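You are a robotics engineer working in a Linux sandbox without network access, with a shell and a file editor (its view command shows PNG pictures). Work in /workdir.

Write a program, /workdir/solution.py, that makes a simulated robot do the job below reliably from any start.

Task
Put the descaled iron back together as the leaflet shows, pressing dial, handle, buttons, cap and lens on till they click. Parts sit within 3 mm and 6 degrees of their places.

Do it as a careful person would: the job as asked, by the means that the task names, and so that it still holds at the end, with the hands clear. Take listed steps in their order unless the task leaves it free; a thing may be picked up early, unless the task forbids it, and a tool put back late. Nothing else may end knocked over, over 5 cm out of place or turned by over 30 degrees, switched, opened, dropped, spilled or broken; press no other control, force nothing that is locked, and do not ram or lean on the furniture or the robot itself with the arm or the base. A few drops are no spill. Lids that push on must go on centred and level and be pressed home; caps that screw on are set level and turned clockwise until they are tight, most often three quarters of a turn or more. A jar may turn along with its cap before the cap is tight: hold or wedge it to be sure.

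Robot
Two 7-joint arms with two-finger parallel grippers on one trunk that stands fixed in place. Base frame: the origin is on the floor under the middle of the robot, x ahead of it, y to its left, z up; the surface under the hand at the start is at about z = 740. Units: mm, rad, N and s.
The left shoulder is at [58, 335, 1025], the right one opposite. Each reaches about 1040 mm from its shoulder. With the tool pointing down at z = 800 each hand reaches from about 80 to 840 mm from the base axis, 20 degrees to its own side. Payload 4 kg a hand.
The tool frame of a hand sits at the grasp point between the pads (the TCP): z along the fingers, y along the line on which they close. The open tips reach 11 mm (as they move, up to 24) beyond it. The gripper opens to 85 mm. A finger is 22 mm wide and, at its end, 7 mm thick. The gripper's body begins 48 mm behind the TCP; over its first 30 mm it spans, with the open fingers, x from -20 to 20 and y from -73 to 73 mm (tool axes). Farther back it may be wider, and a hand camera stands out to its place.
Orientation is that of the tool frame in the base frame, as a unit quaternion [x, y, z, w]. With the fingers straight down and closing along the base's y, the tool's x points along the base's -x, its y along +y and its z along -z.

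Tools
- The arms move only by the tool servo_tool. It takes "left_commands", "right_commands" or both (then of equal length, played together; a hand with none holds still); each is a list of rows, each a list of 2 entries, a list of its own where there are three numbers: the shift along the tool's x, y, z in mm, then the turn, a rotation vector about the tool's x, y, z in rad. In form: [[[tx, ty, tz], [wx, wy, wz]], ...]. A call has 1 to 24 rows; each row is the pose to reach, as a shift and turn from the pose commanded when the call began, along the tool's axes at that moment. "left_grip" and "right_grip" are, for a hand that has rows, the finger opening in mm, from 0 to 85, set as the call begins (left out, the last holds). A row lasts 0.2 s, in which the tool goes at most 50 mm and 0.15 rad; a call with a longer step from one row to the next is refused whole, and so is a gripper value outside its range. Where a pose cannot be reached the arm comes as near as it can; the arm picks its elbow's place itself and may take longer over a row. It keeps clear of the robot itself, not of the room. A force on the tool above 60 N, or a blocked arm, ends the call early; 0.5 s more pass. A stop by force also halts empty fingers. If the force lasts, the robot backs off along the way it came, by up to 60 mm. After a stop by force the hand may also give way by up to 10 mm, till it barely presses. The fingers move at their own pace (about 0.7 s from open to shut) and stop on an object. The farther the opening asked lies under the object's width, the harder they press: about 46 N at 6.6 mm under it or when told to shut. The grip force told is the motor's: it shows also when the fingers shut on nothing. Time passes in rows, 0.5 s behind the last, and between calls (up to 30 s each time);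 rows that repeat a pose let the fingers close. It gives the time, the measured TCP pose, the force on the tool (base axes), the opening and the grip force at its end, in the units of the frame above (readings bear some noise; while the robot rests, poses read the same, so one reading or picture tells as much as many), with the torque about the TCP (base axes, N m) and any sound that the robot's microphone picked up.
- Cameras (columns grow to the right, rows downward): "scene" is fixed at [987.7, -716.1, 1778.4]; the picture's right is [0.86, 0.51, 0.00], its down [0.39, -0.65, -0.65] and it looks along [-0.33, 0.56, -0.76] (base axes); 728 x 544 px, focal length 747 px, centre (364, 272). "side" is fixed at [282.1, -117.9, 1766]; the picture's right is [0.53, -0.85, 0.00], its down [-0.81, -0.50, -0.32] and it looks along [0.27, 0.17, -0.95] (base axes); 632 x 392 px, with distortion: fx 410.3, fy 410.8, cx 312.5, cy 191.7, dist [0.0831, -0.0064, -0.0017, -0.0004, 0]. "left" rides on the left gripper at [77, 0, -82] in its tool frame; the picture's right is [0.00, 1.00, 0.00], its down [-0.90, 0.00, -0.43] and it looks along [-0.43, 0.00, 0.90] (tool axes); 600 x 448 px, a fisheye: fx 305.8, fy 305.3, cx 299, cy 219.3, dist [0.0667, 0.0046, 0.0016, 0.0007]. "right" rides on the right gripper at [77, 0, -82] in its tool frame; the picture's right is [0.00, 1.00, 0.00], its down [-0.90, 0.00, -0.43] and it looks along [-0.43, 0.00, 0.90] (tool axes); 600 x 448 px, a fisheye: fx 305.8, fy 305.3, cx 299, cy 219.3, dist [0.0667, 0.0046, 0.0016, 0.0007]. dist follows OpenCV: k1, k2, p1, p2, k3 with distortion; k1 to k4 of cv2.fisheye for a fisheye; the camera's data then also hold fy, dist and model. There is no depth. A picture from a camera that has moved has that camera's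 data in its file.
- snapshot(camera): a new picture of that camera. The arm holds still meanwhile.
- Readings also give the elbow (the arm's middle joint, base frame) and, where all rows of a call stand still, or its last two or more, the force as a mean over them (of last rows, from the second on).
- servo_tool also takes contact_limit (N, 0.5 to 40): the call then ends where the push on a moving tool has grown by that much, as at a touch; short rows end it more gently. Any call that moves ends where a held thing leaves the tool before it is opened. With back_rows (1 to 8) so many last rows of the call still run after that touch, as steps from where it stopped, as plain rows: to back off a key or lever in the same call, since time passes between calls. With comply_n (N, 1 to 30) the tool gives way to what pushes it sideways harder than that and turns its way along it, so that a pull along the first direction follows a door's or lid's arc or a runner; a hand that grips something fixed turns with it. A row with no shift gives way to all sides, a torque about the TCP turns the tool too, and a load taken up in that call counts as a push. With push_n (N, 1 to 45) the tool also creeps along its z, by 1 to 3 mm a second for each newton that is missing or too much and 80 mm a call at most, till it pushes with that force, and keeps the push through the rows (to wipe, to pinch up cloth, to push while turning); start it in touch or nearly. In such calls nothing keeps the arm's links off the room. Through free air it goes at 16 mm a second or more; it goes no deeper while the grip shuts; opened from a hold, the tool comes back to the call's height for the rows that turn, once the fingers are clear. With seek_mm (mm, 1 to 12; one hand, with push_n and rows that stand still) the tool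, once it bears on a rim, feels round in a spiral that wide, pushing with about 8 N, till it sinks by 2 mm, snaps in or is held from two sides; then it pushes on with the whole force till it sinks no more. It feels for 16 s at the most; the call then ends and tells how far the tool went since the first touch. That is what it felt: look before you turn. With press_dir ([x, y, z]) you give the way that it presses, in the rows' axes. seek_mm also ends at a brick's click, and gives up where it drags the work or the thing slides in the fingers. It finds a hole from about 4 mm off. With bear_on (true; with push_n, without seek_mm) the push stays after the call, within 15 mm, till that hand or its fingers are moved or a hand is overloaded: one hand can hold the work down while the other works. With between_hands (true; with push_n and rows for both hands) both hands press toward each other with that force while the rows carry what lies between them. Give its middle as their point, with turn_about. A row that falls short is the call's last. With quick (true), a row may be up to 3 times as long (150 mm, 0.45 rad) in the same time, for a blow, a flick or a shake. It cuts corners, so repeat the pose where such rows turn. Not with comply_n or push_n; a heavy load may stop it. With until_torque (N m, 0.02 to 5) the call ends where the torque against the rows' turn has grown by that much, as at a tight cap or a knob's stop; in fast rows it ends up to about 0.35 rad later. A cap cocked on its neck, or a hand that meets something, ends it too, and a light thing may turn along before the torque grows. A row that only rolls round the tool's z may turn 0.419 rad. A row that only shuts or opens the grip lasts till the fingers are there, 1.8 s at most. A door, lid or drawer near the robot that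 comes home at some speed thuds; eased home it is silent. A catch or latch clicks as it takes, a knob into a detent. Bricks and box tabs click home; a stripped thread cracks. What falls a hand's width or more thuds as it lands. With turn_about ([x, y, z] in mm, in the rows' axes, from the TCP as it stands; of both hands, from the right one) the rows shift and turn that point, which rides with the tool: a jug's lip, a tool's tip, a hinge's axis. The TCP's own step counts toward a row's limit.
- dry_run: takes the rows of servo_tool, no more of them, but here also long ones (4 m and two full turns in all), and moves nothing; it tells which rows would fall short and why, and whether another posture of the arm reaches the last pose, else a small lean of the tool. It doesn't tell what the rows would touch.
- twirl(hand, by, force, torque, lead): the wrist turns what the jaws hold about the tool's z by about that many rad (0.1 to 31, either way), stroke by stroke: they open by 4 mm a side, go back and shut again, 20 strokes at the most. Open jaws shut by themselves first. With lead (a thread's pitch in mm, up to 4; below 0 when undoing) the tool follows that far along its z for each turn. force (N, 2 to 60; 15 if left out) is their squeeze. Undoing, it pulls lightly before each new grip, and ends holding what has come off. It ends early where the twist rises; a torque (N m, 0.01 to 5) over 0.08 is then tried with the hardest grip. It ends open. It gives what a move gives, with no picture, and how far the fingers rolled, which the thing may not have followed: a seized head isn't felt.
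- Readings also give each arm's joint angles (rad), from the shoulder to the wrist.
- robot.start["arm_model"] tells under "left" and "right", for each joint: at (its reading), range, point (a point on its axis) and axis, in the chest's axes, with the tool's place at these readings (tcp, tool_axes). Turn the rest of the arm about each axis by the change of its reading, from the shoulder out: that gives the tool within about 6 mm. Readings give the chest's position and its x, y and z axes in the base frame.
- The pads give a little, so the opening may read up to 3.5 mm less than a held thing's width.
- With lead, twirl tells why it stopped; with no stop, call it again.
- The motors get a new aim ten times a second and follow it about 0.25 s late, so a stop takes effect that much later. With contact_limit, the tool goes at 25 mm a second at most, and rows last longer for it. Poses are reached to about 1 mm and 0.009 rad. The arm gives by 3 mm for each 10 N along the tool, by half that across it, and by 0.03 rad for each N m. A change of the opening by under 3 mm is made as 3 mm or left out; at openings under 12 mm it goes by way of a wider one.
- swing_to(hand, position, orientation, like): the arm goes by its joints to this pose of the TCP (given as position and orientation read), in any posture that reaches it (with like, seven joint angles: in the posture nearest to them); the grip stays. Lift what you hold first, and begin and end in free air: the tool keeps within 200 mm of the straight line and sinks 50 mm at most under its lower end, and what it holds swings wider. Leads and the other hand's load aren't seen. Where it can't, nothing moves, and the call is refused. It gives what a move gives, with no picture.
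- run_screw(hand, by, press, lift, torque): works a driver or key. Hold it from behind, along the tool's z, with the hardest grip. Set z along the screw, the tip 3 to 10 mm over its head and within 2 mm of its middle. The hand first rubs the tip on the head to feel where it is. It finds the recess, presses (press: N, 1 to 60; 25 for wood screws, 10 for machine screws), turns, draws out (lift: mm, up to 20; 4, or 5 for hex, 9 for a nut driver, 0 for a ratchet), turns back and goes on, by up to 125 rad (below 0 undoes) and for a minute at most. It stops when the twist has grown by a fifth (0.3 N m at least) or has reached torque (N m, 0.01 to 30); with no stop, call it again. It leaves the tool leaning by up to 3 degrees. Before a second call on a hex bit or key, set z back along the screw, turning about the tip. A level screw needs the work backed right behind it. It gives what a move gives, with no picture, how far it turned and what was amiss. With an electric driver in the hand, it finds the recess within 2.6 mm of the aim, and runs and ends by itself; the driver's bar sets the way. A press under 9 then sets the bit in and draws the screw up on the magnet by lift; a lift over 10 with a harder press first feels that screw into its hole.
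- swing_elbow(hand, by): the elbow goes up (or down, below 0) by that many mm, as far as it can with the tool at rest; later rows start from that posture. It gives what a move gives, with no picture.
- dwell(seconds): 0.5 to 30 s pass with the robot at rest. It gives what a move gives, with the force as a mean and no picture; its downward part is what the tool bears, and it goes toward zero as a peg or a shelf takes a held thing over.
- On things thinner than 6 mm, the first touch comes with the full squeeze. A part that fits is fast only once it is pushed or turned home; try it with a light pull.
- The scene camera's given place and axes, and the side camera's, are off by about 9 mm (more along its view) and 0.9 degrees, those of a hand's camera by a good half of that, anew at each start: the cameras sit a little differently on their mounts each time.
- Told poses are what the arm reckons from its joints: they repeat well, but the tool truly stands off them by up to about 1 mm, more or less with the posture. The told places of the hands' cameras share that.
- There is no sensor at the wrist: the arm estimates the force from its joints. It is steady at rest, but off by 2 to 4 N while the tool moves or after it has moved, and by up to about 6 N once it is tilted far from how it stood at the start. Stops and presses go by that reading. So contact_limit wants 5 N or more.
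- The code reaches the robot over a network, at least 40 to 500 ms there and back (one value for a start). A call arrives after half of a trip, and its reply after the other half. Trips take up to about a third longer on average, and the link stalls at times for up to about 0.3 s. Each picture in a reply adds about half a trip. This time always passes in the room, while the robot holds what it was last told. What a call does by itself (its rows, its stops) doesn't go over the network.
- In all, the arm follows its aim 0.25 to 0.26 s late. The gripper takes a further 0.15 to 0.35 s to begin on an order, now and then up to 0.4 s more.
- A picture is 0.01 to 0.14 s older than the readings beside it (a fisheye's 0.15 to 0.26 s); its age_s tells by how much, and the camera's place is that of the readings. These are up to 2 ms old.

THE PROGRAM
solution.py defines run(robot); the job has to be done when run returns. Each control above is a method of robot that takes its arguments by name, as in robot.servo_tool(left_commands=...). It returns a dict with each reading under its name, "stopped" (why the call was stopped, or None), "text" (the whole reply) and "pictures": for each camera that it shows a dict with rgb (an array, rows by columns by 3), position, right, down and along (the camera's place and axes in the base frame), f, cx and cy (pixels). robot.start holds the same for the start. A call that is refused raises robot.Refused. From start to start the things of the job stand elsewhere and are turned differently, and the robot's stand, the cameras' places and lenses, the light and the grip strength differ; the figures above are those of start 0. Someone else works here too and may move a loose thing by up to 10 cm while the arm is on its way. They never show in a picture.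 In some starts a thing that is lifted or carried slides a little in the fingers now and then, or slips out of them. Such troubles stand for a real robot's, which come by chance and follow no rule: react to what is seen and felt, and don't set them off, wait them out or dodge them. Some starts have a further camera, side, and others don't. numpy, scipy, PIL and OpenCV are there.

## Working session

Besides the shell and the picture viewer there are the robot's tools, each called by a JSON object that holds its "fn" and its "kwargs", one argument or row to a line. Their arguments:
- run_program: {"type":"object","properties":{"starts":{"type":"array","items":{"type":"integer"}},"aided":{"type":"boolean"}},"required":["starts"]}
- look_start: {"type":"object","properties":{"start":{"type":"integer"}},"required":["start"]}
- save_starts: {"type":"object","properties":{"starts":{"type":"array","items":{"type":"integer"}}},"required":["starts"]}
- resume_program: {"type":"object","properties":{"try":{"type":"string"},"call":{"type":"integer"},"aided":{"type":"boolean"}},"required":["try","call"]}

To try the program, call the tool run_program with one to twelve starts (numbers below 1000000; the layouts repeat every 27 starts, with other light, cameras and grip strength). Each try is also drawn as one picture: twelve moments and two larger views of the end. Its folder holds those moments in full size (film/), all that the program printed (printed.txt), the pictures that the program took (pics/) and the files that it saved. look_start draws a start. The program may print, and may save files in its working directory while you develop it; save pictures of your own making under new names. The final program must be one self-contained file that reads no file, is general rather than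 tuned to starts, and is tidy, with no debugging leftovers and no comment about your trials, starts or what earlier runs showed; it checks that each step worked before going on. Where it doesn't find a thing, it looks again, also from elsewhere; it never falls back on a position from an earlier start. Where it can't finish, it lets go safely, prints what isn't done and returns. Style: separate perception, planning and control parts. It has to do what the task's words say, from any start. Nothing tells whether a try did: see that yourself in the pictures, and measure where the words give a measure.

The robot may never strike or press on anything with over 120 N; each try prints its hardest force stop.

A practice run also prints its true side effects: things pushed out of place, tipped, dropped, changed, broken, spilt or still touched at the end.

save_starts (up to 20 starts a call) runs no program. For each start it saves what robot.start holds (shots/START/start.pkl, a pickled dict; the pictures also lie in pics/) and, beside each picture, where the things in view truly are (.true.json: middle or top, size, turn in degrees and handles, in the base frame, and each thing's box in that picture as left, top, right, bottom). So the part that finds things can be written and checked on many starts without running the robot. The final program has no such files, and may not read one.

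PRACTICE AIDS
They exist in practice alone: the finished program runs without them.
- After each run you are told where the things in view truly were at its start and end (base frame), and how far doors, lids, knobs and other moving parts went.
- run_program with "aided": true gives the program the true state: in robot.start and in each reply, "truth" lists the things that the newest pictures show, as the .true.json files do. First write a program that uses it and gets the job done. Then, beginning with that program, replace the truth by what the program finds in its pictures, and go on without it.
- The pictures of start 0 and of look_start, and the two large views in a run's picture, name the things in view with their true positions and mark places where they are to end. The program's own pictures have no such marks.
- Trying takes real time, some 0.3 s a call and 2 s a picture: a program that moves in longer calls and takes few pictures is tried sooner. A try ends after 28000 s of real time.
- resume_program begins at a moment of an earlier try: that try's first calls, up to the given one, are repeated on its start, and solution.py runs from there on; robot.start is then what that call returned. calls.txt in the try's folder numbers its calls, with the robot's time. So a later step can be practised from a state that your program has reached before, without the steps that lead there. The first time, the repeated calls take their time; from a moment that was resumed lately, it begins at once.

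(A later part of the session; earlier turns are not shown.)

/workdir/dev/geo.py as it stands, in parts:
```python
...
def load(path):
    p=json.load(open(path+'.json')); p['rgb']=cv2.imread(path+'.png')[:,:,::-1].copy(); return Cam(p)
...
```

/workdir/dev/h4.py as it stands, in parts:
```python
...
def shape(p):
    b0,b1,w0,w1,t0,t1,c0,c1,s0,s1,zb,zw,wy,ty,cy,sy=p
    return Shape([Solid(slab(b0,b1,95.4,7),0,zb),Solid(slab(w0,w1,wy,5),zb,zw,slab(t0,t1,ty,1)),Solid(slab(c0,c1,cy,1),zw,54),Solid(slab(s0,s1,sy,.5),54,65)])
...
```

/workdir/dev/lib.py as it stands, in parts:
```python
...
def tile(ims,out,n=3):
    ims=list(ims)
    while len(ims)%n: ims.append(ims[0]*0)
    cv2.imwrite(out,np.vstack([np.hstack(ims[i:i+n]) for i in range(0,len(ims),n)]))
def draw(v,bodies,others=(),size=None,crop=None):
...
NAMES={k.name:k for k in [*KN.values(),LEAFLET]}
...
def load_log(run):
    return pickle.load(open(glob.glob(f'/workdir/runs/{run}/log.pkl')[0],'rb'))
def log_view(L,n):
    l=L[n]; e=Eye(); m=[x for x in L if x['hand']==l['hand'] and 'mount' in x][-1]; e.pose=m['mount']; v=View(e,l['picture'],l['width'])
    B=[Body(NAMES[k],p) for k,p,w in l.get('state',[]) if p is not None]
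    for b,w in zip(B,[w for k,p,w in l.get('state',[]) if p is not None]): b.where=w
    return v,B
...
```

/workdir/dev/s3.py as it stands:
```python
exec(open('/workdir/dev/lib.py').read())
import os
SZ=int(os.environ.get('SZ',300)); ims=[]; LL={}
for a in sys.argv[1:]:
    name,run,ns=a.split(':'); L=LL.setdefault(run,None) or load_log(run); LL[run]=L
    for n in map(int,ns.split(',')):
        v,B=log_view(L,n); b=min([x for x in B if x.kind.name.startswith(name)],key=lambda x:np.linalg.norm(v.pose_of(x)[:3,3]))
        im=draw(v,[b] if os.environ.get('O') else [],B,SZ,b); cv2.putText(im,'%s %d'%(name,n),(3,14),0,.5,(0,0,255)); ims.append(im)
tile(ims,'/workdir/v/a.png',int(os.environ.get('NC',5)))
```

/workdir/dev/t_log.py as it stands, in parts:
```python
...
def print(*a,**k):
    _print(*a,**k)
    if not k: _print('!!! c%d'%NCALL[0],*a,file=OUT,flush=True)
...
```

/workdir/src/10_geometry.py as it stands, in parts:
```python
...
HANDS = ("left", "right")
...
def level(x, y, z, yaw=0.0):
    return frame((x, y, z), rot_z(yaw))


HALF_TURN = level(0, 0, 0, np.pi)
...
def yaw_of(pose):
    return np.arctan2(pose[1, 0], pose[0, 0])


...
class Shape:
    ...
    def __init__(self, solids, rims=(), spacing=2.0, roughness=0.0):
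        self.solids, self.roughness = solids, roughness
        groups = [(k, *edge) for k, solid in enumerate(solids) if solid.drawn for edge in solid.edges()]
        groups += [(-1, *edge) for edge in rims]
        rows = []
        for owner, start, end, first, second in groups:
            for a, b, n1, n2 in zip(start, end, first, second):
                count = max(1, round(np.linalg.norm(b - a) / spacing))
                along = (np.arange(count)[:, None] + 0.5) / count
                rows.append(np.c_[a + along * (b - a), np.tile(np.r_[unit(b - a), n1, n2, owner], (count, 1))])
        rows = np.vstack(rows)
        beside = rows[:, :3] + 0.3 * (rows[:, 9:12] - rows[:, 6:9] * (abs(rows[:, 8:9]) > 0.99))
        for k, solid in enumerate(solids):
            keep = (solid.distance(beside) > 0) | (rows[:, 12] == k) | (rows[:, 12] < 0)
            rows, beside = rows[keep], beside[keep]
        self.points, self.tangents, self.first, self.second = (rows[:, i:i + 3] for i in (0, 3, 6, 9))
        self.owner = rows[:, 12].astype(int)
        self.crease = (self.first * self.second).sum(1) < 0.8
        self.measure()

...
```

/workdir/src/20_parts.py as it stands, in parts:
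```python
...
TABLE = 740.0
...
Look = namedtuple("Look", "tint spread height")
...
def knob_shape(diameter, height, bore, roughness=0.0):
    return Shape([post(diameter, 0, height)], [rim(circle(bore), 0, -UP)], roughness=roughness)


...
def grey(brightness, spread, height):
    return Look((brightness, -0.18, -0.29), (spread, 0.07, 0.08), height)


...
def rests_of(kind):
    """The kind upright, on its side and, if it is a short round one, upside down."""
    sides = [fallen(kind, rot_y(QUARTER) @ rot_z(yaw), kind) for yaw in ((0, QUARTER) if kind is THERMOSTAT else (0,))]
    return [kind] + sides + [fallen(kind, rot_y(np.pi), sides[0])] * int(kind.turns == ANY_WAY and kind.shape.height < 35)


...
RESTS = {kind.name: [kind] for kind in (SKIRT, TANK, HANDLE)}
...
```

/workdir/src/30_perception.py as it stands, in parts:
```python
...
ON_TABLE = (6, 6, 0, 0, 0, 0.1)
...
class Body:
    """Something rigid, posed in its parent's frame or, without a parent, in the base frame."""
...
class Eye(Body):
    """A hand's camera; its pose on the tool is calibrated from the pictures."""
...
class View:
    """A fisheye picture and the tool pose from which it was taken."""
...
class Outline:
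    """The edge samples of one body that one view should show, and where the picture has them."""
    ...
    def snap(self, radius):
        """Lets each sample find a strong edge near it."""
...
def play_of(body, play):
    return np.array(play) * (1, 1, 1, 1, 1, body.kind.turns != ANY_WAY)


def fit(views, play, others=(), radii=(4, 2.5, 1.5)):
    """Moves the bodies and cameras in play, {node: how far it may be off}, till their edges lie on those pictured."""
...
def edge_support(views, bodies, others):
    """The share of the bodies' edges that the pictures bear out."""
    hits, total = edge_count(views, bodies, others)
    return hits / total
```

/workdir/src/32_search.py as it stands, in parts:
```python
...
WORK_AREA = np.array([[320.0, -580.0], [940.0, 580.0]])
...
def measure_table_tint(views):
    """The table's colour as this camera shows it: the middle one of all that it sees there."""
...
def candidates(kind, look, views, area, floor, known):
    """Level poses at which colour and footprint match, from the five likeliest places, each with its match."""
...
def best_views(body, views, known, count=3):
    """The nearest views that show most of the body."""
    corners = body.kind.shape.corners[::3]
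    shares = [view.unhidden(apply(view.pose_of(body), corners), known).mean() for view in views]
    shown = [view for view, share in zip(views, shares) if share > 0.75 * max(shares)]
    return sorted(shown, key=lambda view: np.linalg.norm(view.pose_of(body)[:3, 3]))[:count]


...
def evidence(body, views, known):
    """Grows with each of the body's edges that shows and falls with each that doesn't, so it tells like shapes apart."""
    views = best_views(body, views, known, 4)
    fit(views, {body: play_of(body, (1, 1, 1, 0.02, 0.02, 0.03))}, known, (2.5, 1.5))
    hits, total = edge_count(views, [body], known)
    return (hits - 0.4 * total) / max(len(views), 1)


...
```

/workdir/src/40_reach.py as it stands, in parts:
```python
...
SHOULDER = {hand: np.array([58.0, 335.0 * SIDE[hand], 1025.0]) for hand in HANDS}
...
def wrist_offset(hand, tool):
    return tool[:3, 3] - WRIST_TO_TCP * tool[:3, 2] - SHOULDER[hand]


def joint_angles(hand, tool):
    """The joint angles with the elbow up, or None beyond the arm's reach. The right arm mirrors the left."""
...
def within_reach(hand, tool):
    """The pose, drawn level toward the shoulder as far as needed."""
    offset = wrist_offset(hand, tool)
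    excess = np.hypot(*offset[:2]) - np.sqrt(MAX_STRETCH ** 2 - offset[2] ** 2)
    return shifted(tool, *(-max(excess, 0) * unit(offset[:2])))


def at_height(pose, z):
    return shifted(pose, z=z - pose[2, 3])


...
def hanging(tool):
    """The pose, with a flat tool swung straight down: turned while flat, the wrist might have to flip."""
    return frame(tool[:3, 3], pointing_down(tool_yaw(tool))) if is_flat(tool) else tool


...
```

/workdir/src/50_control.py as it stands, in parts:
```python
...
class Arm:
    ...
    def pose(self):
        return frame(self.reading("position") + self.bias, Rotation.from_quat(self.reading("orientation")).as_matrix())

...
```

```bash
cd /workdir; for s in 2 3; do echo "=== $s"; grep -v "^  held" runs/029_start$s/log.txt | grep -v "^  track.* True" | grep -v "^    c[0-9]* [lr] 7.0 .*[0-9 ]\]  $" | cut -c1-260; done
```

```text
=== 2
STOCK [0, 11] 120s dial 646,-257/0 skir 599,481/87 sole 629,147/102 hand 465,509/-103 leaf 849,239/13 tank 698,-95/-28 heel 714,422/19 rack 513,-11/-89 seal 576,-36/0 butt 477,297/0 butt 464,-170/0 ther 480,-283/66 lens 461,-61/0 cap 890,-75/0
## rod left cost15 tilt35 early10 c34 t78
    c43 l w15.9 miss [0.  0.4 0. ] z0.0 F [ 0 -2  1]  
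  SET DOWN rod [620. -40.]
## button left cost45 tilt25 early16 c54 t155
  track button [16, 17] False [ 38.4 -80.2  -0.    0.1   0.1  -0. ] sup76
!!! c61 knock the button is not where it was
## thermostat right cost31 tilt35 early20 c63 t176
    c72 r w25.7 miss [-0.1  0.  -0.3] z-0.3 F [-1  0  3]  
  SET DOWN thermostat [530. -70.]
STOCK [22, 31] 57s dial 646,-257/0 skir 599,482/87 sole 629,147/102 hand 466,510/-103 leaf 848,244/13 tank 698,-95/-28 heel 714,422/19 rack 513,-11/-89 seal 576,-36/0 butt 516,218/0 butt 464,-170/0 ther MISSING lens 460,-61/0 cap 890,-75/0 rod#1 616,-41/-135
STOCK [22, 39] 72s dial 646,-258/0 skir 599,482/87 sole 629,147/102 hand 465,510/-103 leaf 848,244/13 tank 698,-95/-28 heel 714,422/19 rack 513,-11/-89 seal 576,-36/0 butt 516,218/0 butt 464,-170/0 ther MISSING lens 460,-61/0 cap 891,-75/0 rod#1 616,-41/-135
TRUTH [[([616, -42, 748], [737.0, 759.0], 135.0, 90)], [([465, -171, 747], [740.0, 755.0], -144.0, 0), ([516, 217, 747], [740.0, 755.0], 53.0, 0)], [([532, -70, 758], [739.0, 776.0], 45.0, 90)]]
  INSPECT rod#1 -> rod#1 views [40, 41, 42, 43] [616.5 -41.8 740. ] yaw-136 [([616, -42, 748], [737.0, 759.0], 135.0, 90)] t441
## rod#1 right cost14 tilt35 early0 c156 t441
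    c166 r w15.9 miss [0.1 0.9 1.1] z1.1 F [ 0 -1  4]  
  GAUGE rod 0.0
    c178 r 7.0 w15.7 miss [-0.   0.4  8.9] z1.9 F [-2  0  3]  T
  FEEL rod True calls 2 gap1.9 off 0.0 0.0 right
  INSPECT button -> button views [49, 50, 51, 52] [517.5 217.8 740. ] yaw0 [([465, -171, 747], [740.0, 755.0], -144.0, 0), ([516, 217, 747], [740.0, 755.0], 53.0, 0)] t533
!!! c194 missing thermostat
!!! c198 Not done: thermostat, seal, skirt, tank, heel rest, dial, pump, pump, handle, button, button, rod, lens, cap.
END c198 t548 cpu157 rss800
=== 3
    c19 swing_elbow []
STOCK [0, 11] 127s dial 818,-170/0 skir 683,322/5 sole 717,98/-81 hand 484,315/112 leaf 874,108/-7 tank 537,-300/162 heel 548,469/-34 rack 473,-35/-105 seal 598,102/0 butt 742,-73/0 butt 580,-48/0 ther 647,-260/98 lens 649,-140/0 cap 555,182/0
## lens left cost20 tilt35 early10 c34 t61
    c44 l w15.7 miss [-0.6 -0.3 -0. ] z-0.0 F [ 0 -1  0]  
  SET DOWN lens [590. -10.]
## heel rest left cost2 tilt35 early0 c55 t130
    c65 l w44.1 miss [ 0.8 -0.5  0.4] z0.4 F [-1  0  0]  
  SET DOWN heel rest [650. -10.]
    c73 l 7.0 w44.1 miss [0.  1.2 7.5] z-0.5 F [ 2 -2  4]  T
## dial right cost6 tilt35 early0 c75 t178
    c78 swing_elbow []
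    c87 r w53.1 miss [-0.2  0.5 -0.8] z-0.8 F [2 0 1]  
  SET DOWN dial [560.  20.]
    c95 r 7.0 w53.1 miss [0.1 0.2 8.2] z0.2 F [ 0 -2  1]  T
## dial#1 left cost37 tilt25 early12 c109 t246
    c117 l w52.8 miss [ 0.2 -0.5 -0.3] z-0.3 F [-2 -1  0]  
  SET DOWN dial [530. -70.]
    c145 swing_elbow []
STOCK [31, 40] 65s dial#2 529,-70/0 skir 683,322/5 sole 717,98/-81 hand 484,315/112 leaf 873,109/-8 tank 537,-300/162 heel#1 647,-10/-135 rack 472,-35/-105 seal 598,102/0 butt 742,-73/0 butt 580,-48/0 ther 647,-260/99 lens#1 590,-9/92 cap 555,182/0
TRUTH [[([591, -10, 748], [737.0, 759.0], -179.0, 90)], [([648, -11, 758], [736.0, 779.0], -131.0, 94)], [([530, -71, 747], [740.0, 755.0], -169.0, 180)]]
    c168 swing_elbow []
  INSPECT lens#1 -> lens#1 views [41, 42, 43, 44] [590.3 -10.6 740. ] yaw91 [([591, -10, 748], [737.0, 759.0], -179.0, 90)] t410
!!! c179 up no hand can right the lens
STOCK [45, 54] 54s dial#2 529,-70/0 skir 683,322/5 sole 717,98/-81 hand 484,315/112 leaf 873,109/-8 tank 537,-300/162 heel#1 647,-10/-135 rack 472,-35/-105 seal 598,102/0 butt 742,-73/0 butt 580,-48/0 ther 647,-260/99 lens#1 590,-9/91 cap 555,182/0
    c220 swing_elbow []
  INSPECT lens#1 -> lens#1 views [55, 56, 57, 58] [590.3 -10.5 740. ] yaw91 [([591, -10, 748], [737.0, 759.0], -179.0, 90)] t540
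!!! c231 up no hand can right the lens
STOCK [59, 68] 54s dial#2 529,-70/0 skir 683,322/5 sole 717,98/-81 hand 484,316/112 leaf 873,109/-8 tank 537,-300/162 heel#1 647,-10/-135 rack 473,-35/-105 seal 598,102/0 butt 742,-73/0 butt 580,-48/0 ther 647,-260/99 lens#1 590,-9/-88 cap 555,182/0
    c266 swing_elbow []
  INSPECT heel rest#1 -> heel rest#1 views [69, 70, 71, 72] [647.6 -10.8 740. ] yaw-135 [([648, -11, 758], [736.0, 779.0], -131.0, 94)] t667
## heel rest#1 right cost1 tilt30 early0 c282 t667
    c292 r w44.1 miss [-0.3  0.2 -0.6] z-0.6 F [2 0 2]  
  SET DOWN heel rest [650. -40.]
    c300 r 7.0 w44.1 miss [0.4 0.2 7.2] z-0.8 F [ 2 -1  1]  T
  INSPECT heel rest -> heel rest views [77, 78, 79, 80] [649.9 -40.5 740. ] yaw-45 [([651, -40, 772], [740.0, 805.0], 135.0, 0)] t762
    c327 swing_elbow []
  INSPECT dial#2 -> dial#2 views [81, 82, 83, 84] [529.3 -71.3 740. ] yaw0 [([530, -71, 747], [740.0, 755.0], -169.0, 180)] t824
## dial#2 left cost8 tilt30 early0 c338 t824
    c347 l w52.8 miss [-0.   0.3  0.1] z0.1 F [ 0 -1  0]  
  SET DOWN dial [530. -70.]
    c354 l 7.0 w52.8 miss [ 0.  -0.7  7.3] z-0.7 F [ 3 -1  4]  T
    c359 swing_elbow []
  INSPECT dial#1 -> dial#1 views [89, 90, 91, 92] [529.2 -71.9 740. ] yaw45 [([531, -71, 766], [729.0, 804.0], 135.0, 90)] t904
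## dial#1 left cost17 tilt35 early8 c374 t904
    c384 l w52.8 miss [-0.5  0.3 -0.5] z-0.5 F [ 0 -2  1]  
  SET DOWN dial [530.2 -70.2]
    c398 swing_elbow []
  INSPECT dial -> dial views [97, 98, 99, 100] [530.1 -67.6 740. ] yaw0 [([531, -67, 747], [740.0, 755.0], -86.0, 0)] t980
!!! c416 Not done: thermostat, seal, skirt, tank, heel rest, dial, pump, pump, handle, button, button, rod, lens, cap.
END c416 t998 cpu273 rss760
```

```bash
cd /workdir; for s in 10 11; do echo "=== $s"; grep -v "^  held" runs/029_start$s/log.txt | grep -v "^  track.* True" | grep -v "^    c[0-9]* [lr] 7.0 .*[0-9 ]\]  $" | grep -v "^  File\|^    [~a-z^][^0-9]" | cut -c1-260; done
```

```text
=== 10
    c19 swing_elbow []
STOCK [0, 11] 126s dial 522,-96/0 skir 699,309/-10 sole 660,82/94 hand 515,388/-78 leaf 851,168/0 tank 756,-126/111 heel 649,462/-88 rack 544,13/-85 seal 467,256/0 butt 631,-104/0 butt 460,143/0 ther 475,-303/59 lens 476,78/0 cap 623,-170/0
## seal left cost13 tilt35 early10 c34 t59
    c43 l w12.5 miss [-0.4 -0.   0.2] z0.2 F [0 0 1]  
  SET DOWN seal [560. -40.]
    c58 swing_elbow []
no knock
## button left cost18 tilt35 early8 c65 t142
    c75 l w17.5 miss [ 0.3 -0.  -0.4] z-0.4 F [ 0 -2  1]  
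  SET DOWN button [590. -70.]
    c91 swing_elbow []
  track button [24] False [ 23.1  -2.2   0.    0.   -0.1 709.2] sup62
  track button [25] False [  -0.     0.5   -0.     0.     0.1 1574.9] sup69
## button#1 left cost22 tilt30 early14 c99 t215
  track button [26, 27] False [  -3.6   -1.5   -0.     0.1   -0.1 1491.3] sup71
!!! c107 knock the button is not where it was
## rod left cost15 tilt35 early10 c109 t236
    c117 l w15.8 miss [ 0.1 -0.1  0.4] z0.4 F [0 0 0]  
  SET DOWN rod [590. 110.]
    c144 swing_elbow []
STOCK [32, 41] 76s dial 522,-96/0 skir 699,309/-10 sole 660,82/94 hand 515,388/-78 leaf 851,163/0 tank 756,-126/111 heel 649,462/-88 rack 533,164/94 seal#1 560,-38/44 butt#2 571,-85/0 butt 460,143/0 ther 475,-303/59 lens 476,78/0 cap 623,-170/0 rod#1 589,112/9
TRUTH [[([560, -40, 747], [737.0, 758.0], -46.0, 90)], [([460, 143, 747], [740.0, 755.0], 57.0, 0), ([590, -70, 773], [762.0, 784.0], 144.0, 88)], [([544, 13, 796], [746.0, 846.0], -86.0, 1)]]
  INSPECT seal#1 -> seal#1 views [42, 43, 44, 45] [561.2 -38.3 740. ] yaw-135 [([560, -40, 747], [737.0, 758.0], -46.0, 90)] t377
## seal#1 right cost7 tilt30 early0 c174 t377
    c184 r w11.9 miss [-0.6 -0.1 -0.2] z-0.2 F [ 0 -2  2]  
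  SET DOWN seal [466.2 256.1]
    c189 r w0.0 miss [-0.4  0.3 -0.1] z27.1 F [ 0 -2  5]  heard: thud | stopped in row 19 (right hand): the held thing left the tool; the commanded pose is now the measured one
!!! c189 up the right arm stopped in row 19 (right hand): the held thing left the tool; the commanded pose is now the measured one
    c190 dwell ['heard: thud, thud, thud, thud']
STOCK [49, 58] 65s dial 522,-96/0 skir 699,309/-10 sole 660,82/94 hand 515,388/-78 leaf 851,163/0 tank 756,-126/111 heel 649,462/-88 rack 544,13/-85 seal#1 407,320/0 butt#2 571,-85/0 butt 460,143/0 ther 475,-303/59 lens 476,78/0 cap 623,-170/0 rod#1 589,113/90
Traceback (most recent call last):
TypeError: 'NoneType' object is not subscriptable

!!! c223 TypeError: 'NoneType' object is not subscriptable
END c223 t471 cpu180 rss709
=== 11
STOCK [0, 11] 114s dial 501,-251/0 skir 676,164/0 sole 630,-43/-98 hand 454,310/-122 leaf 843,64/-6 tank 621,-467/-154 heel 706,322/7 rack 483,-38/-91 seal 564,254/0 butt 600,-240/0 butt 462,-167/0 ther 761,-479/17 lens 822,-328/0 cap 750,-143/0
## pump right cost19 tilt35 early14 c33 t70
    c42 r w7.9 miss [-0.7  0.6 -0.4] z-0.4 F [ 2  0 -1]  
  SET DOWN pump [560. -10.]
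## cap left cost19 tilt35 early2 c52 t140
    c63 l w22.0 miss [ 0.7 -0.7  1.1] z1.1 F [0 0 0]  
  SET DOWN cap [560.  50.]
## lens right cost50 tilt30 early20 c74 t194
    c85 r w15.8 miss [-0.7  0.1 -0.5] z-0.5 F [-2  1 -2]  
  SET DOWN lens [530. -10.]
    c90 r w0.0 miss [ 11.6 -19.3  -0.5] z148.1 F [ 2  1 -2]  heard: thud | stopped in row 18 (right hand): the held thing left the tool; the commanded pose is now the measured one
!!! c90 knock the right arm stopped in row 18 (right hand): the held thing left the tool; the commanded pose is now the measured one
STOCK [23, 32] 66s dial 501,-251/0 skir 676,164/0 sole 630,-42/-98 hand 454,309/-122 leaf 843,60/-6 tank 621,-467/-154 heel 706,322/7 rack 483,-38/-91 seal 564,254/0 butt 600,-240/0 butt 462,-167/0 ther 761,-479/17 lens 555,29/0 cap#1 562,50/90 pump#1 558,-9/-
TRUTH [[([559, -9, 746], [737.0, 755.0], -180.0, 90), ([486, 14, 777], [746.0, 808.0], -92.0, 0)], [([563, 51, 751], [736.0, 766.0], -1.0, 90)], [([556, 30, 747], [740.0, 754.0], 56.0, 0)]]
    c130 swing_elbow []
  INSPECT pump#1 -> pump#1 views [33, 34, 35, 36] [559.6 -10.5 740. ] yaw-89 [([559, -9, 746], [737.0, 755.0], -180.0, 90), ([486, 14, 777], [746.0, 808.0], -92.0, 0)] t374
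## pump#1 right cost12 tilt30 early0 c141 t374
    c150 r w7.9 miss [ 0.5 -0.1 -0.1] z-0.1 F [2 2 0]  
  SET DOWN pump [560. -10.]
    c159 r 7.0 w7.9 miss [0.6 0.4 7.3] z-0.7 F [ 0  1 -2]  T
  INSPECT pump -> pump views [41, 42, 43, 44] [560.8  -9.5 740. ] yaw0 [([560, -8, 771], [740.0, 802.0], 63.0, 0), ([486, 14, 777], [746.0, 808.0], -92.0, 0)] t461
  INSPECT cap#1 -> cap#1 views [45, 46, 47, 48] [562.6  50.2 740. ] yaw89 [([563, 51, 751], [736.0, 766.0], -1.0, 90)] t501
!!! c195 up no hand can right the cap
STOCK [49, 58] 60s dial 501,-251/0 skir 676,164/0 sole 630,-43/-98 hand 454,309/-122 leaf 843,64/-6 tank 620,-467/-154 heel 706,322/7 rack 483,-38/-91 seal 564,254/0 butt 600,-240/0 butt 462,-167/0 ther 761,-479/17 lens 555,30/0 cap#1 562,50/90 pump 559,-8/0
  INSPECT cap#1 -> cap#1 views [59, 60, 61, 62] [562.6  50.3 740. ] yaw89 [([563, 51, 751], [736.0, 766.0], -1.0, 90)] t636
!!! c244 up no hand can right the cap
STOCK [63, 72] 53s dial 501,-252/0 skir 676,164/0 sole 630,-43/-98 hand 454,309/-122 leaf 843,60/-6 tank 621,-467/-154 heel 706,322/7 rack 483,-38/-91 seal 564,254/0 butt 600,-240/0 butt 462,-167/0 ther 761,-480/16 lens 555,30/0 cap#1 562,50/90 pump 559,-9/0
  INSPECT lens -> lens views [73, 74, 75, 76] [554.6  30.5 740. ] yaw0 [([556, 31, 747], [740.0, 754.0], 56.0, 0)] t772
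!!! c297 Not done: thermostat, seal, skirt, tank, heel rest, dial, pump, pump, handle, button, button, rod, lens, cap.
END c297 t786 cpu217 rss762
```

```bash
cd /workdir; grep -A14 Traceback runs/029_start10/log.txt | grep -v "~~\|\^\^" | cut -c1-200 | tail -8; python3 - <<'E'
exec(open('/workdir/dev/lib.py').read())
for run in ('029_start0','029_start12'):
    L=load_log(run)
    for n in range(len(L)-2,len(L)):
        v,B=log_view(L,n); h=L[n]['hand']; print(run,n,h,L[n]['call'],v.pose[:3,3],'z',v.pose[:3,2],'wrist',wrist_offset(h,v.pose)+SHOULDER[h],'q',joint_angles(h,v.pose),'hang',joint_angles(h,within_reach(h,at_height(hanging(v.pose),935))))
L=load_log('029_start10'); print([ (t['name'][-6:],t['centre']) for t in L[41]['truth']], L[41]['truth'][0].keys())
d=pickle.load(open('/workdir/shots/0/start.pkl','rb')); print([j['range'] for j in d['arm_model']['left']['joints']] if 'joints' in d['arm_model']['left'] else d['arm_model']['left'].keys())
E
sed -n 70,76p runs/029_start12/calls.txt | cut -c1-300
```

```text
  File "solution.py", line 1820, in run
    job.assemble()
  File "solution.py", line 1993, in assemble
    j.stand_up(p); break
  File "solution.py", line 1698, in stand_up
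    self.inspect(part)
  File "solution.py", line 1874, in g
    st=after(self,None,*a); r=f(self,*a,**k); after(self,[st,r],*a); return r
029_start0 43 right 163 [587.57   2.1  812.03] z [ 0.   -0.42 -0.91] wrist [ 586.6   132.65 1092.65] q [0.72 1.25 0.   0.54 0.32 1.65 0.83] hang [ 0.72  1.15 -0.    0.35  0.34  1.91  0.92]
029_start0 44 right 167 [430.18 221.65 793.04] z [ 0.88 -0.23 -0.42] wrist [159.27 294.14 923.98] q [ 1.41  1.3  -0.    1.01  1.18  1.35 -2.3 ] hang [ 0.98  1.01  0.    0.58 -0.    1.55 -1.25]
029_start12 18 left 66 [594.   198.32 825.73] z [ 0.48 -0.13 -0.87] wrist [ 444.33  238.02 1093.7 ] q [ 0.25  0.62 -0.    2.01 -2.62  0.01 -0.51] hang [ 0.25  0.4  -0.    1.9  -0.02  0.32 -3.11]
029_start12 19 left 70 [512.15 -56.   779.53] z [ 0.63  0.63 -0.46] wrist [ 316.5  -249.62  921.04] q [ 1.15  1.31  0.    1.    0.99  1.5  -2.38] hang [ 0.71  0.78  0.    1.05 -0.    1.31 -1.49]
70 184.3 s snapshot
71 187.2 s servo_tool
72 188.6 s servo_tool
73 189.8 s servo_tool
74 194.7 s servo_tool
75 197.6 s servo_tool
76 198.7 s swing_elbowTraceback (most recent call last):
  File "<stdin>", line 6, in <module>
IndexError: list index out of range
```

```bash
cd /workdir; cat > dev/f6.py <<'E'
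exec(open('/workdir/dev/lib.py').read())
def views_of(run,ns):
    L=load_log(run); eyes={}; V=[]
    for h in HANDS:
        e=eyes[h]=Eye(); e.pose=[x for x in L if x['hand']==h and 'mount' in x][-1]['mount']
    A=[View(eyes[l['hand']],l['picture'],l['width']) for l in L[:12]]
    for h in HANDS: eyes[h].table_tint=measure_table_tint([v for v in A if v.eye is eyes[h]])
    V=[View(eyes[L[n]['hand']],L[n]['picture'],L[n]['width']) for n in ns]
    B=[Body(NAMES[k],p) for k,p,w in L[ns[-1]].get('state',[]) if p is not None]
    return V,B
E
cat > dev/f7.py <<'E'
exec(open('/workdir/dev/f6.py').read())
V,B=views_of('029_start2',range(22,40)); ims=[]
for kind in RESTS['thermostat']:
    print(kind.shape.height,kind.look,kind.turns,[(p[:2,3].round().tolist(),round(np.degrees(yaw_of(p))),round(float(m),2)) for p,m in candidates(kind,kind.look,V,WORK_AREA,TABLE,B)][:8])
for yaw in (-45,135):
    b=Body(RESTS['thermostat'][1],level(532,-70,TABLE,np.radians(yaw))); bv=best_views(b,V,B,4)
    for v in bv:
        p=b.pose; fit([v],{b:ON_TABLE},B,(14,7,3,2)); print(yaw,edge_support([v],[b],B)); ims.append(draw(v,[b],B,250,b)); b.pose=p
tile(ims,'/workdir/v/a.png',4)
d=pickle.load(open('/workdir/shots/0/start.pkl','rb')); m=d['arm_model']['left']; print(type(m), [j['range'] for j in (m['joints'] if 'joints' in m else m)] )
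E
python3 dev/f7.py 2>&1 | cut -c1-400
```

```text
37.0 Look(tint=(-0.05, 0.03, 0.45), spread=(0.35, 0.15, 0.25), height=19) 2 []
36.2 Look(tint=(-0.05, 0.03, 0.45), spread=(0.35, 0.15, 0.25), height=np.float64(27.150000000000002)) 1 [([486.0, 434.0], -135, 0.15), ([486.0, 436.0], 75, 0.15), ([490.0, 440.0], 90, 0.14), ([484.0, 434.0], 60, 0.14), ([486.0, 438.0], -120, 0.14), ([482.0, 428.0], -150, 0.14), ([494.0, 452.0], -120, 0.12), ([494.0, 452.0], 90, 0.12)]
26.100000000000005 Look(tint=(-0.05, 0.03, 0.45), spread=(0.35, 0.15, 0.25), height=np.float64(19.575000000000003)) 1 [([542.0, -102.0], 180, 0.12), ([488.0, 438.0], 90, 0.12)]
-45 0.2650356604534658
-45 0.3804594722901469
-45 0.30866147044407116
-45 0.15043247373431062
135 0.709120840951335
135 0.8243643407193094
135 0.6544087226722689
135 0.6579617855021808
Traceback (most recent call last):
  File "/workdir/dev/f7.py", line 10, in <module>
    d=pickle.load(open('/workdir/shots/0/start.pkl','rb')); m=d['arm_model']['left']; print(type(m), [j['range'] for j in (m['joints'] if 'joints' in m else m)] )
                                                                                                      ~^^^^^^^^^
TypeError: string indices must be integers, not 'str'
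```

View /workdir/v/a.png

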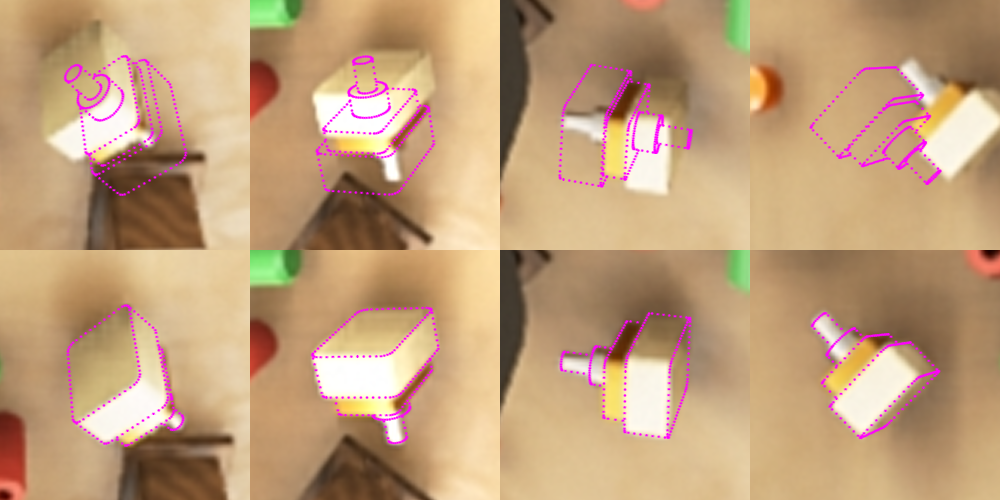

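```bash
cd /workdir; cat > dev/f7.py <<'E'
exec(open('/workdir/dev/f6.py').read())
for run,ns,xy in (('029_start2',range(22,32),(532,-70)),):
  V,B=views_of(run,ns)
  for look in (Look((0.2,-0.1,0),(0.4,0.12,0.35),25),Look((0.25,-0.12,-0.1),(0.35,0.1,0.3),25),Look((0.1,-0.05,0.1),(0.6,0.2,0.5),25),grey(0.3,0.3,25)):
    for kind in RESTS['thermostat'][1:]:
        c=[(p[:2,3].round().tolist(),round(np.degrees(yaw_of(p))),round(float(m),2)) for p,m in candidates(kind,look,V,WORK_AREA,TABLE,B)]
        print(round(kind.shape.height),look.tint,len(c),c[:3],[x for x in c if np.hypot(x[0][0]-xy[0],x[0][1]-xy[1])<15][:6])
d=pickle.load(open('/workdir/shots/0/start.pkl','rb')); m=d['arm_model']['left']; print({k:v for k,v in m.items() if k=='range'} or list(m))
E
python3 dev/f7.py 2>&1 | cut -c1-400
```

```text
36 (0.2, -0.1, 0) 90 [([444.0, 524.0], -105, 0.49), ([442.0, 524.0], -90, 0.47), ([444.0, 522.0], -120, 0.46)] [([532.0, -70.0], 120, 0.4), ([534.0, -70.0], 135, 0.39), ([536.0, -78.0], -90, 0.36), ([542.0, -74.0], 0, 0.36), ([534.0, -80.0], -105, 0.35), ([538.0, -80.0], -75, 0.34)]
26 (0.2, -0.1, 0) 83 [([454.0, 548.0], 0, 0.44), ([438.0, 546.0], 180, 0.44), ([438.0, 550.0], 165, 0.43)] []
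36 (0.25, -0.12, -0.1) 87 [([444.0, 524.0], -105, 0.49), ([444.0, 542.0], -90, 0.48), ([446.0, 542.0], -75, 0.47)] [([534.0, -70.0], 120, 0.44), ([534.0, -70.0], 135, 0.44), ([536.0, -78.0], -90, 0.41), ([542.0, -74.0], 0, 0.4), ([534.0, -80.0], -105, 0.4), ([538.0, -80.0], -75, 0.39)]
26 (0.25, -0.12, -0.1) 83 [([454.0, 548.0], 0, 0.45), ([438.0, 546.0], 180, 0.44), ([438.0, 550.0], 165, 0.43)] []
36 (0.1, -0.05, 0.1) 81 [([442.0, 524.0], -90, 0.44), ([444.0, 524.0], -105, 0.43), ([442.0, 526.0], -75, 0.42)] [([532.0, -70.0], 120, 0.32), ([534.0, -70.0], 135, 0.31), ([542.0, -72.0], 0, 0.3), ([536.0, -76.0], -90, 0.3), ([534.0, -76.0], -105, 0.29), ([542.0, -68.0], 15, 0.29)]
26 (0.1, -0.05, 0.1) 82 [([438.0, 546.0], 180, 0.39), ([436.0, 548.0], 165, 0.38), ([454.0, 546.0], 0, 0.37)] [([542.0, -68.0], 15, 0.3), ([540.0, -68.0], 30, 0.29), ([534.0, -68.0], 135, 0.29), ([534.0, -76.0], -105, 0.29), ([534.0, -66.0], 150, 0.28), ([534.0, -68.0], 120, 0.28)]
36 (0.3, -0.18, -0.29) 90 [([444.0, -544.0], 105, 0.36), ([444.0, -544.0], 120, 0.35), ([456.0, -552.0], -15, 0.35)] [([536.0, -78.0], -90, 0.33), ([534.0, -70.0], 135, 0.33), ([532.0, -68.0], 120, 0.33), ([542.0, -72.0], 0, 0.31), ([530.0, -68.0], 150, 0.31), ([538.0, -78.0], -75, 0.31)]
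26 (0.3, -0.18, -0.29) 108 [([454.0, -546.0], 0, 0.33), ([454.0, -548.0], -15, 0.32), ([448.0, -544.0], 105, 0.31)] [([534.0, -70.0], 135, 0.28), ([542.0, -74.0], 0, 0.27), ([538.0, -68.0], 60, 0.27), ([544.0, -70.0], 15, 0.27), ([532.0, -70.0], 120, 0.27), ([534.0, -68.0], 150, 0.27)]
{'range': [[-3.05433, 3.05433], [-2.19911, 2.19911], [-3.05433, 3.05433], [0.03491, 2.53073], [-3.05433, 3.05433], [-2.04204, 2.04204], [-3.05433, 3.05433]]}
```

```bash
cd /workdir; SZ=240 NC=4 python3 dev/s3.py seal:029_start0:37,38,39,40 lens:029_start3:41,42,43,44 cap:029_start11:45,46,47,48 dial:029_start3:81,82,83,84 2>&1 | tail -3; grep -h "^  held\|^  track" runs/029_start10/log.txt | tail -5
```

```text
  held 30 [ -0.8   0.5   0.6  -0.7 -32.6   4.4] sup67 w 15.8
  held 31 [ 0.1  0.1  0.7 -0.6  7.1  3.9] sup70 w 15.5
  track seal [46] True [ -0.5  -0.5   0.    0.   -0.1 -15.2] sup73
  track seal [46, 47] True [ 0.  -0.1 -0.2  0.  -0.1 -2.6] sup75
  held 48 [-0.3  0.3  0.   0.4  0.   0.7] sup53 w 11.9
```

View /workdir/v/a.png

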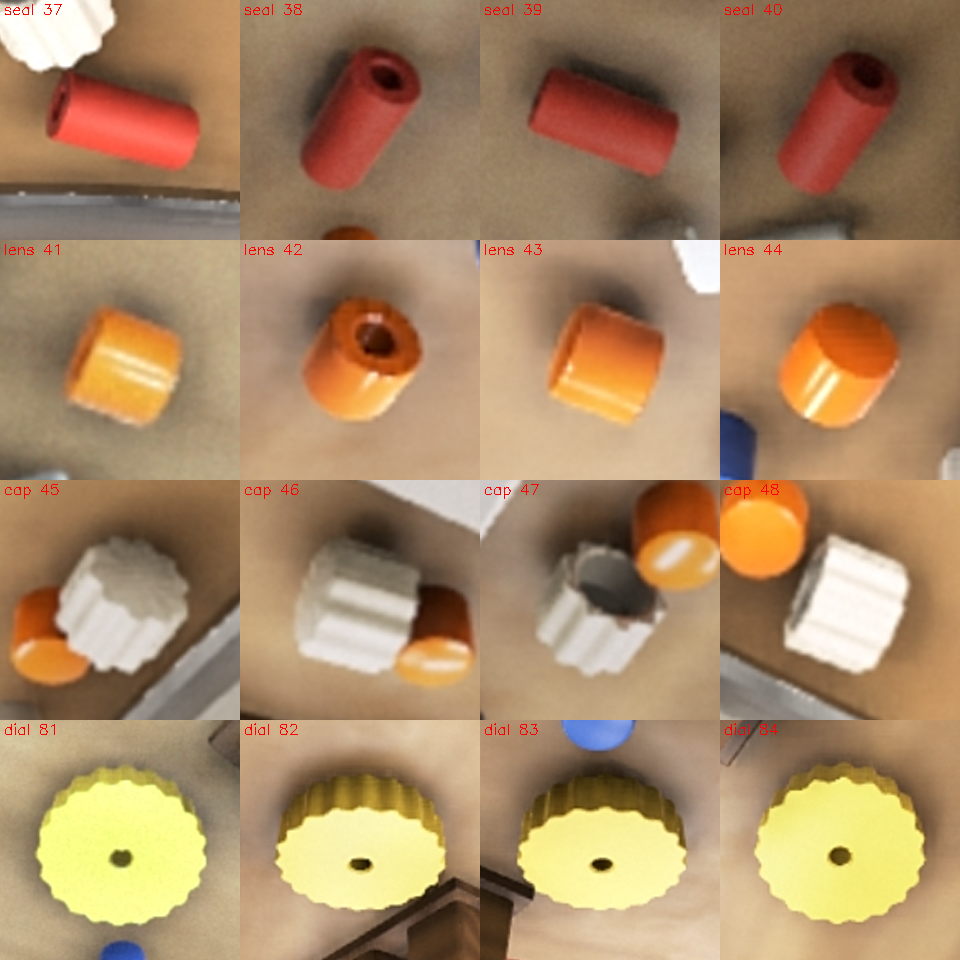

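```bash
cd /workdir; cat > dev/f8.py <<'E'
exec(open('/workdir/dev/f6.py').read())
ims=[]
for run,ns,name,xy,D,H,ro in (('029_start3',range(41,45),'lens',(590,-10),15.7,12.8,0),('029_start11',range(45,49),'cap',(562,50),20.8,15.5,.8),('029_start3',range(81,85),'dial',(529,-71),52.5,14.6,.8)):
    V,B=views_of(run,ns); b=[x for x in B if x.kind.name==name][0]; known=[x for x in B if x is not b]
    out=[]
    for kind in RESTS[name]:
        for flip in (np.eye(4),HALF_TURN)[:1+(kind.turns==1)]:
            c=Body(kind,b.pose@flip); fit(V,{c:play_of(c,ON_TABLE)},known,(7,4,2)); out.append('%d:%.1f'%(RESTS[name].index(kind) if 0 else [k is kind for k in RESTS[name]].index(True),evidence(c,V,known)))
    print(name,out)
    base=RESTS[name][0]; i=[k is b.kind for k in RESTS[name]].index(True); res=[]
    for bore in np.arange(5,9.1,.5) if name!='cap' else np.arange(12,18,.7):
        k=rests_of(base._replace(shape=knob_shape(D,H,bore,ro)))[i]; c=Body(k,b.pose); fit(V,{c:play_of(c,(1,1,1,.02,.02,.03))},known,(2.5,1.5))
        r=[]
        for v in V:
            k2=copy(k.shape); m=k2.owner<0
            for a in ('points','tangents','first','second','owner','crease'): setattr(k2,a,getattr(k.shape,a)[m])
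            o=Outline(v,Body(k._replace(shape=k2),c.pose),known)
            if len(o.points)>3: o.snap(2); r+=list(abs(o.offsets[o.weights>.3]))
        res.append('%.1f:%.2f'%(bore,np.mean(r)))
    print(res)
    fit(V,{b:play_of(b,ON_TABLE)},known,(3,2)); ims+=[draw(v,[b],known,220,b) for v in V]
tile(ims,'/workdir/v/a.png',4)
E
python3 dev/f8.py
```

```text
lens ['0:-8.7', '1:28.3', '1:23.7', '2:-12.5']
['5.0:0.75', '5.5:0.75', '6.0:0.62', '6.5:0.59', '7.0:0.66', '7.5:0.82', '8.0:0.86', '8.5:0.85', '9.0:0.81']
cap ['0:7.6', '1:43.9', '1:36.1', '2:3.8']
['12.0:1.96', '12.7:1.74', '13.4:1.40', '14.1:1.44', '14.8:1.35', '15.5:1.06', '16.2:0.88', '16.9:0.64', '17.6:0.60']
dial ['0:78.3', '1:-26.8', '1:-28.8', '2:92.8']
['5.0:1.23', '5.5:1.02', '6.0:0.90', '6.5:0.85', '7.0:0.90', '7.5:1.04', '8.0:1.32', '8.5:1.70', '9.0:2.10']
```

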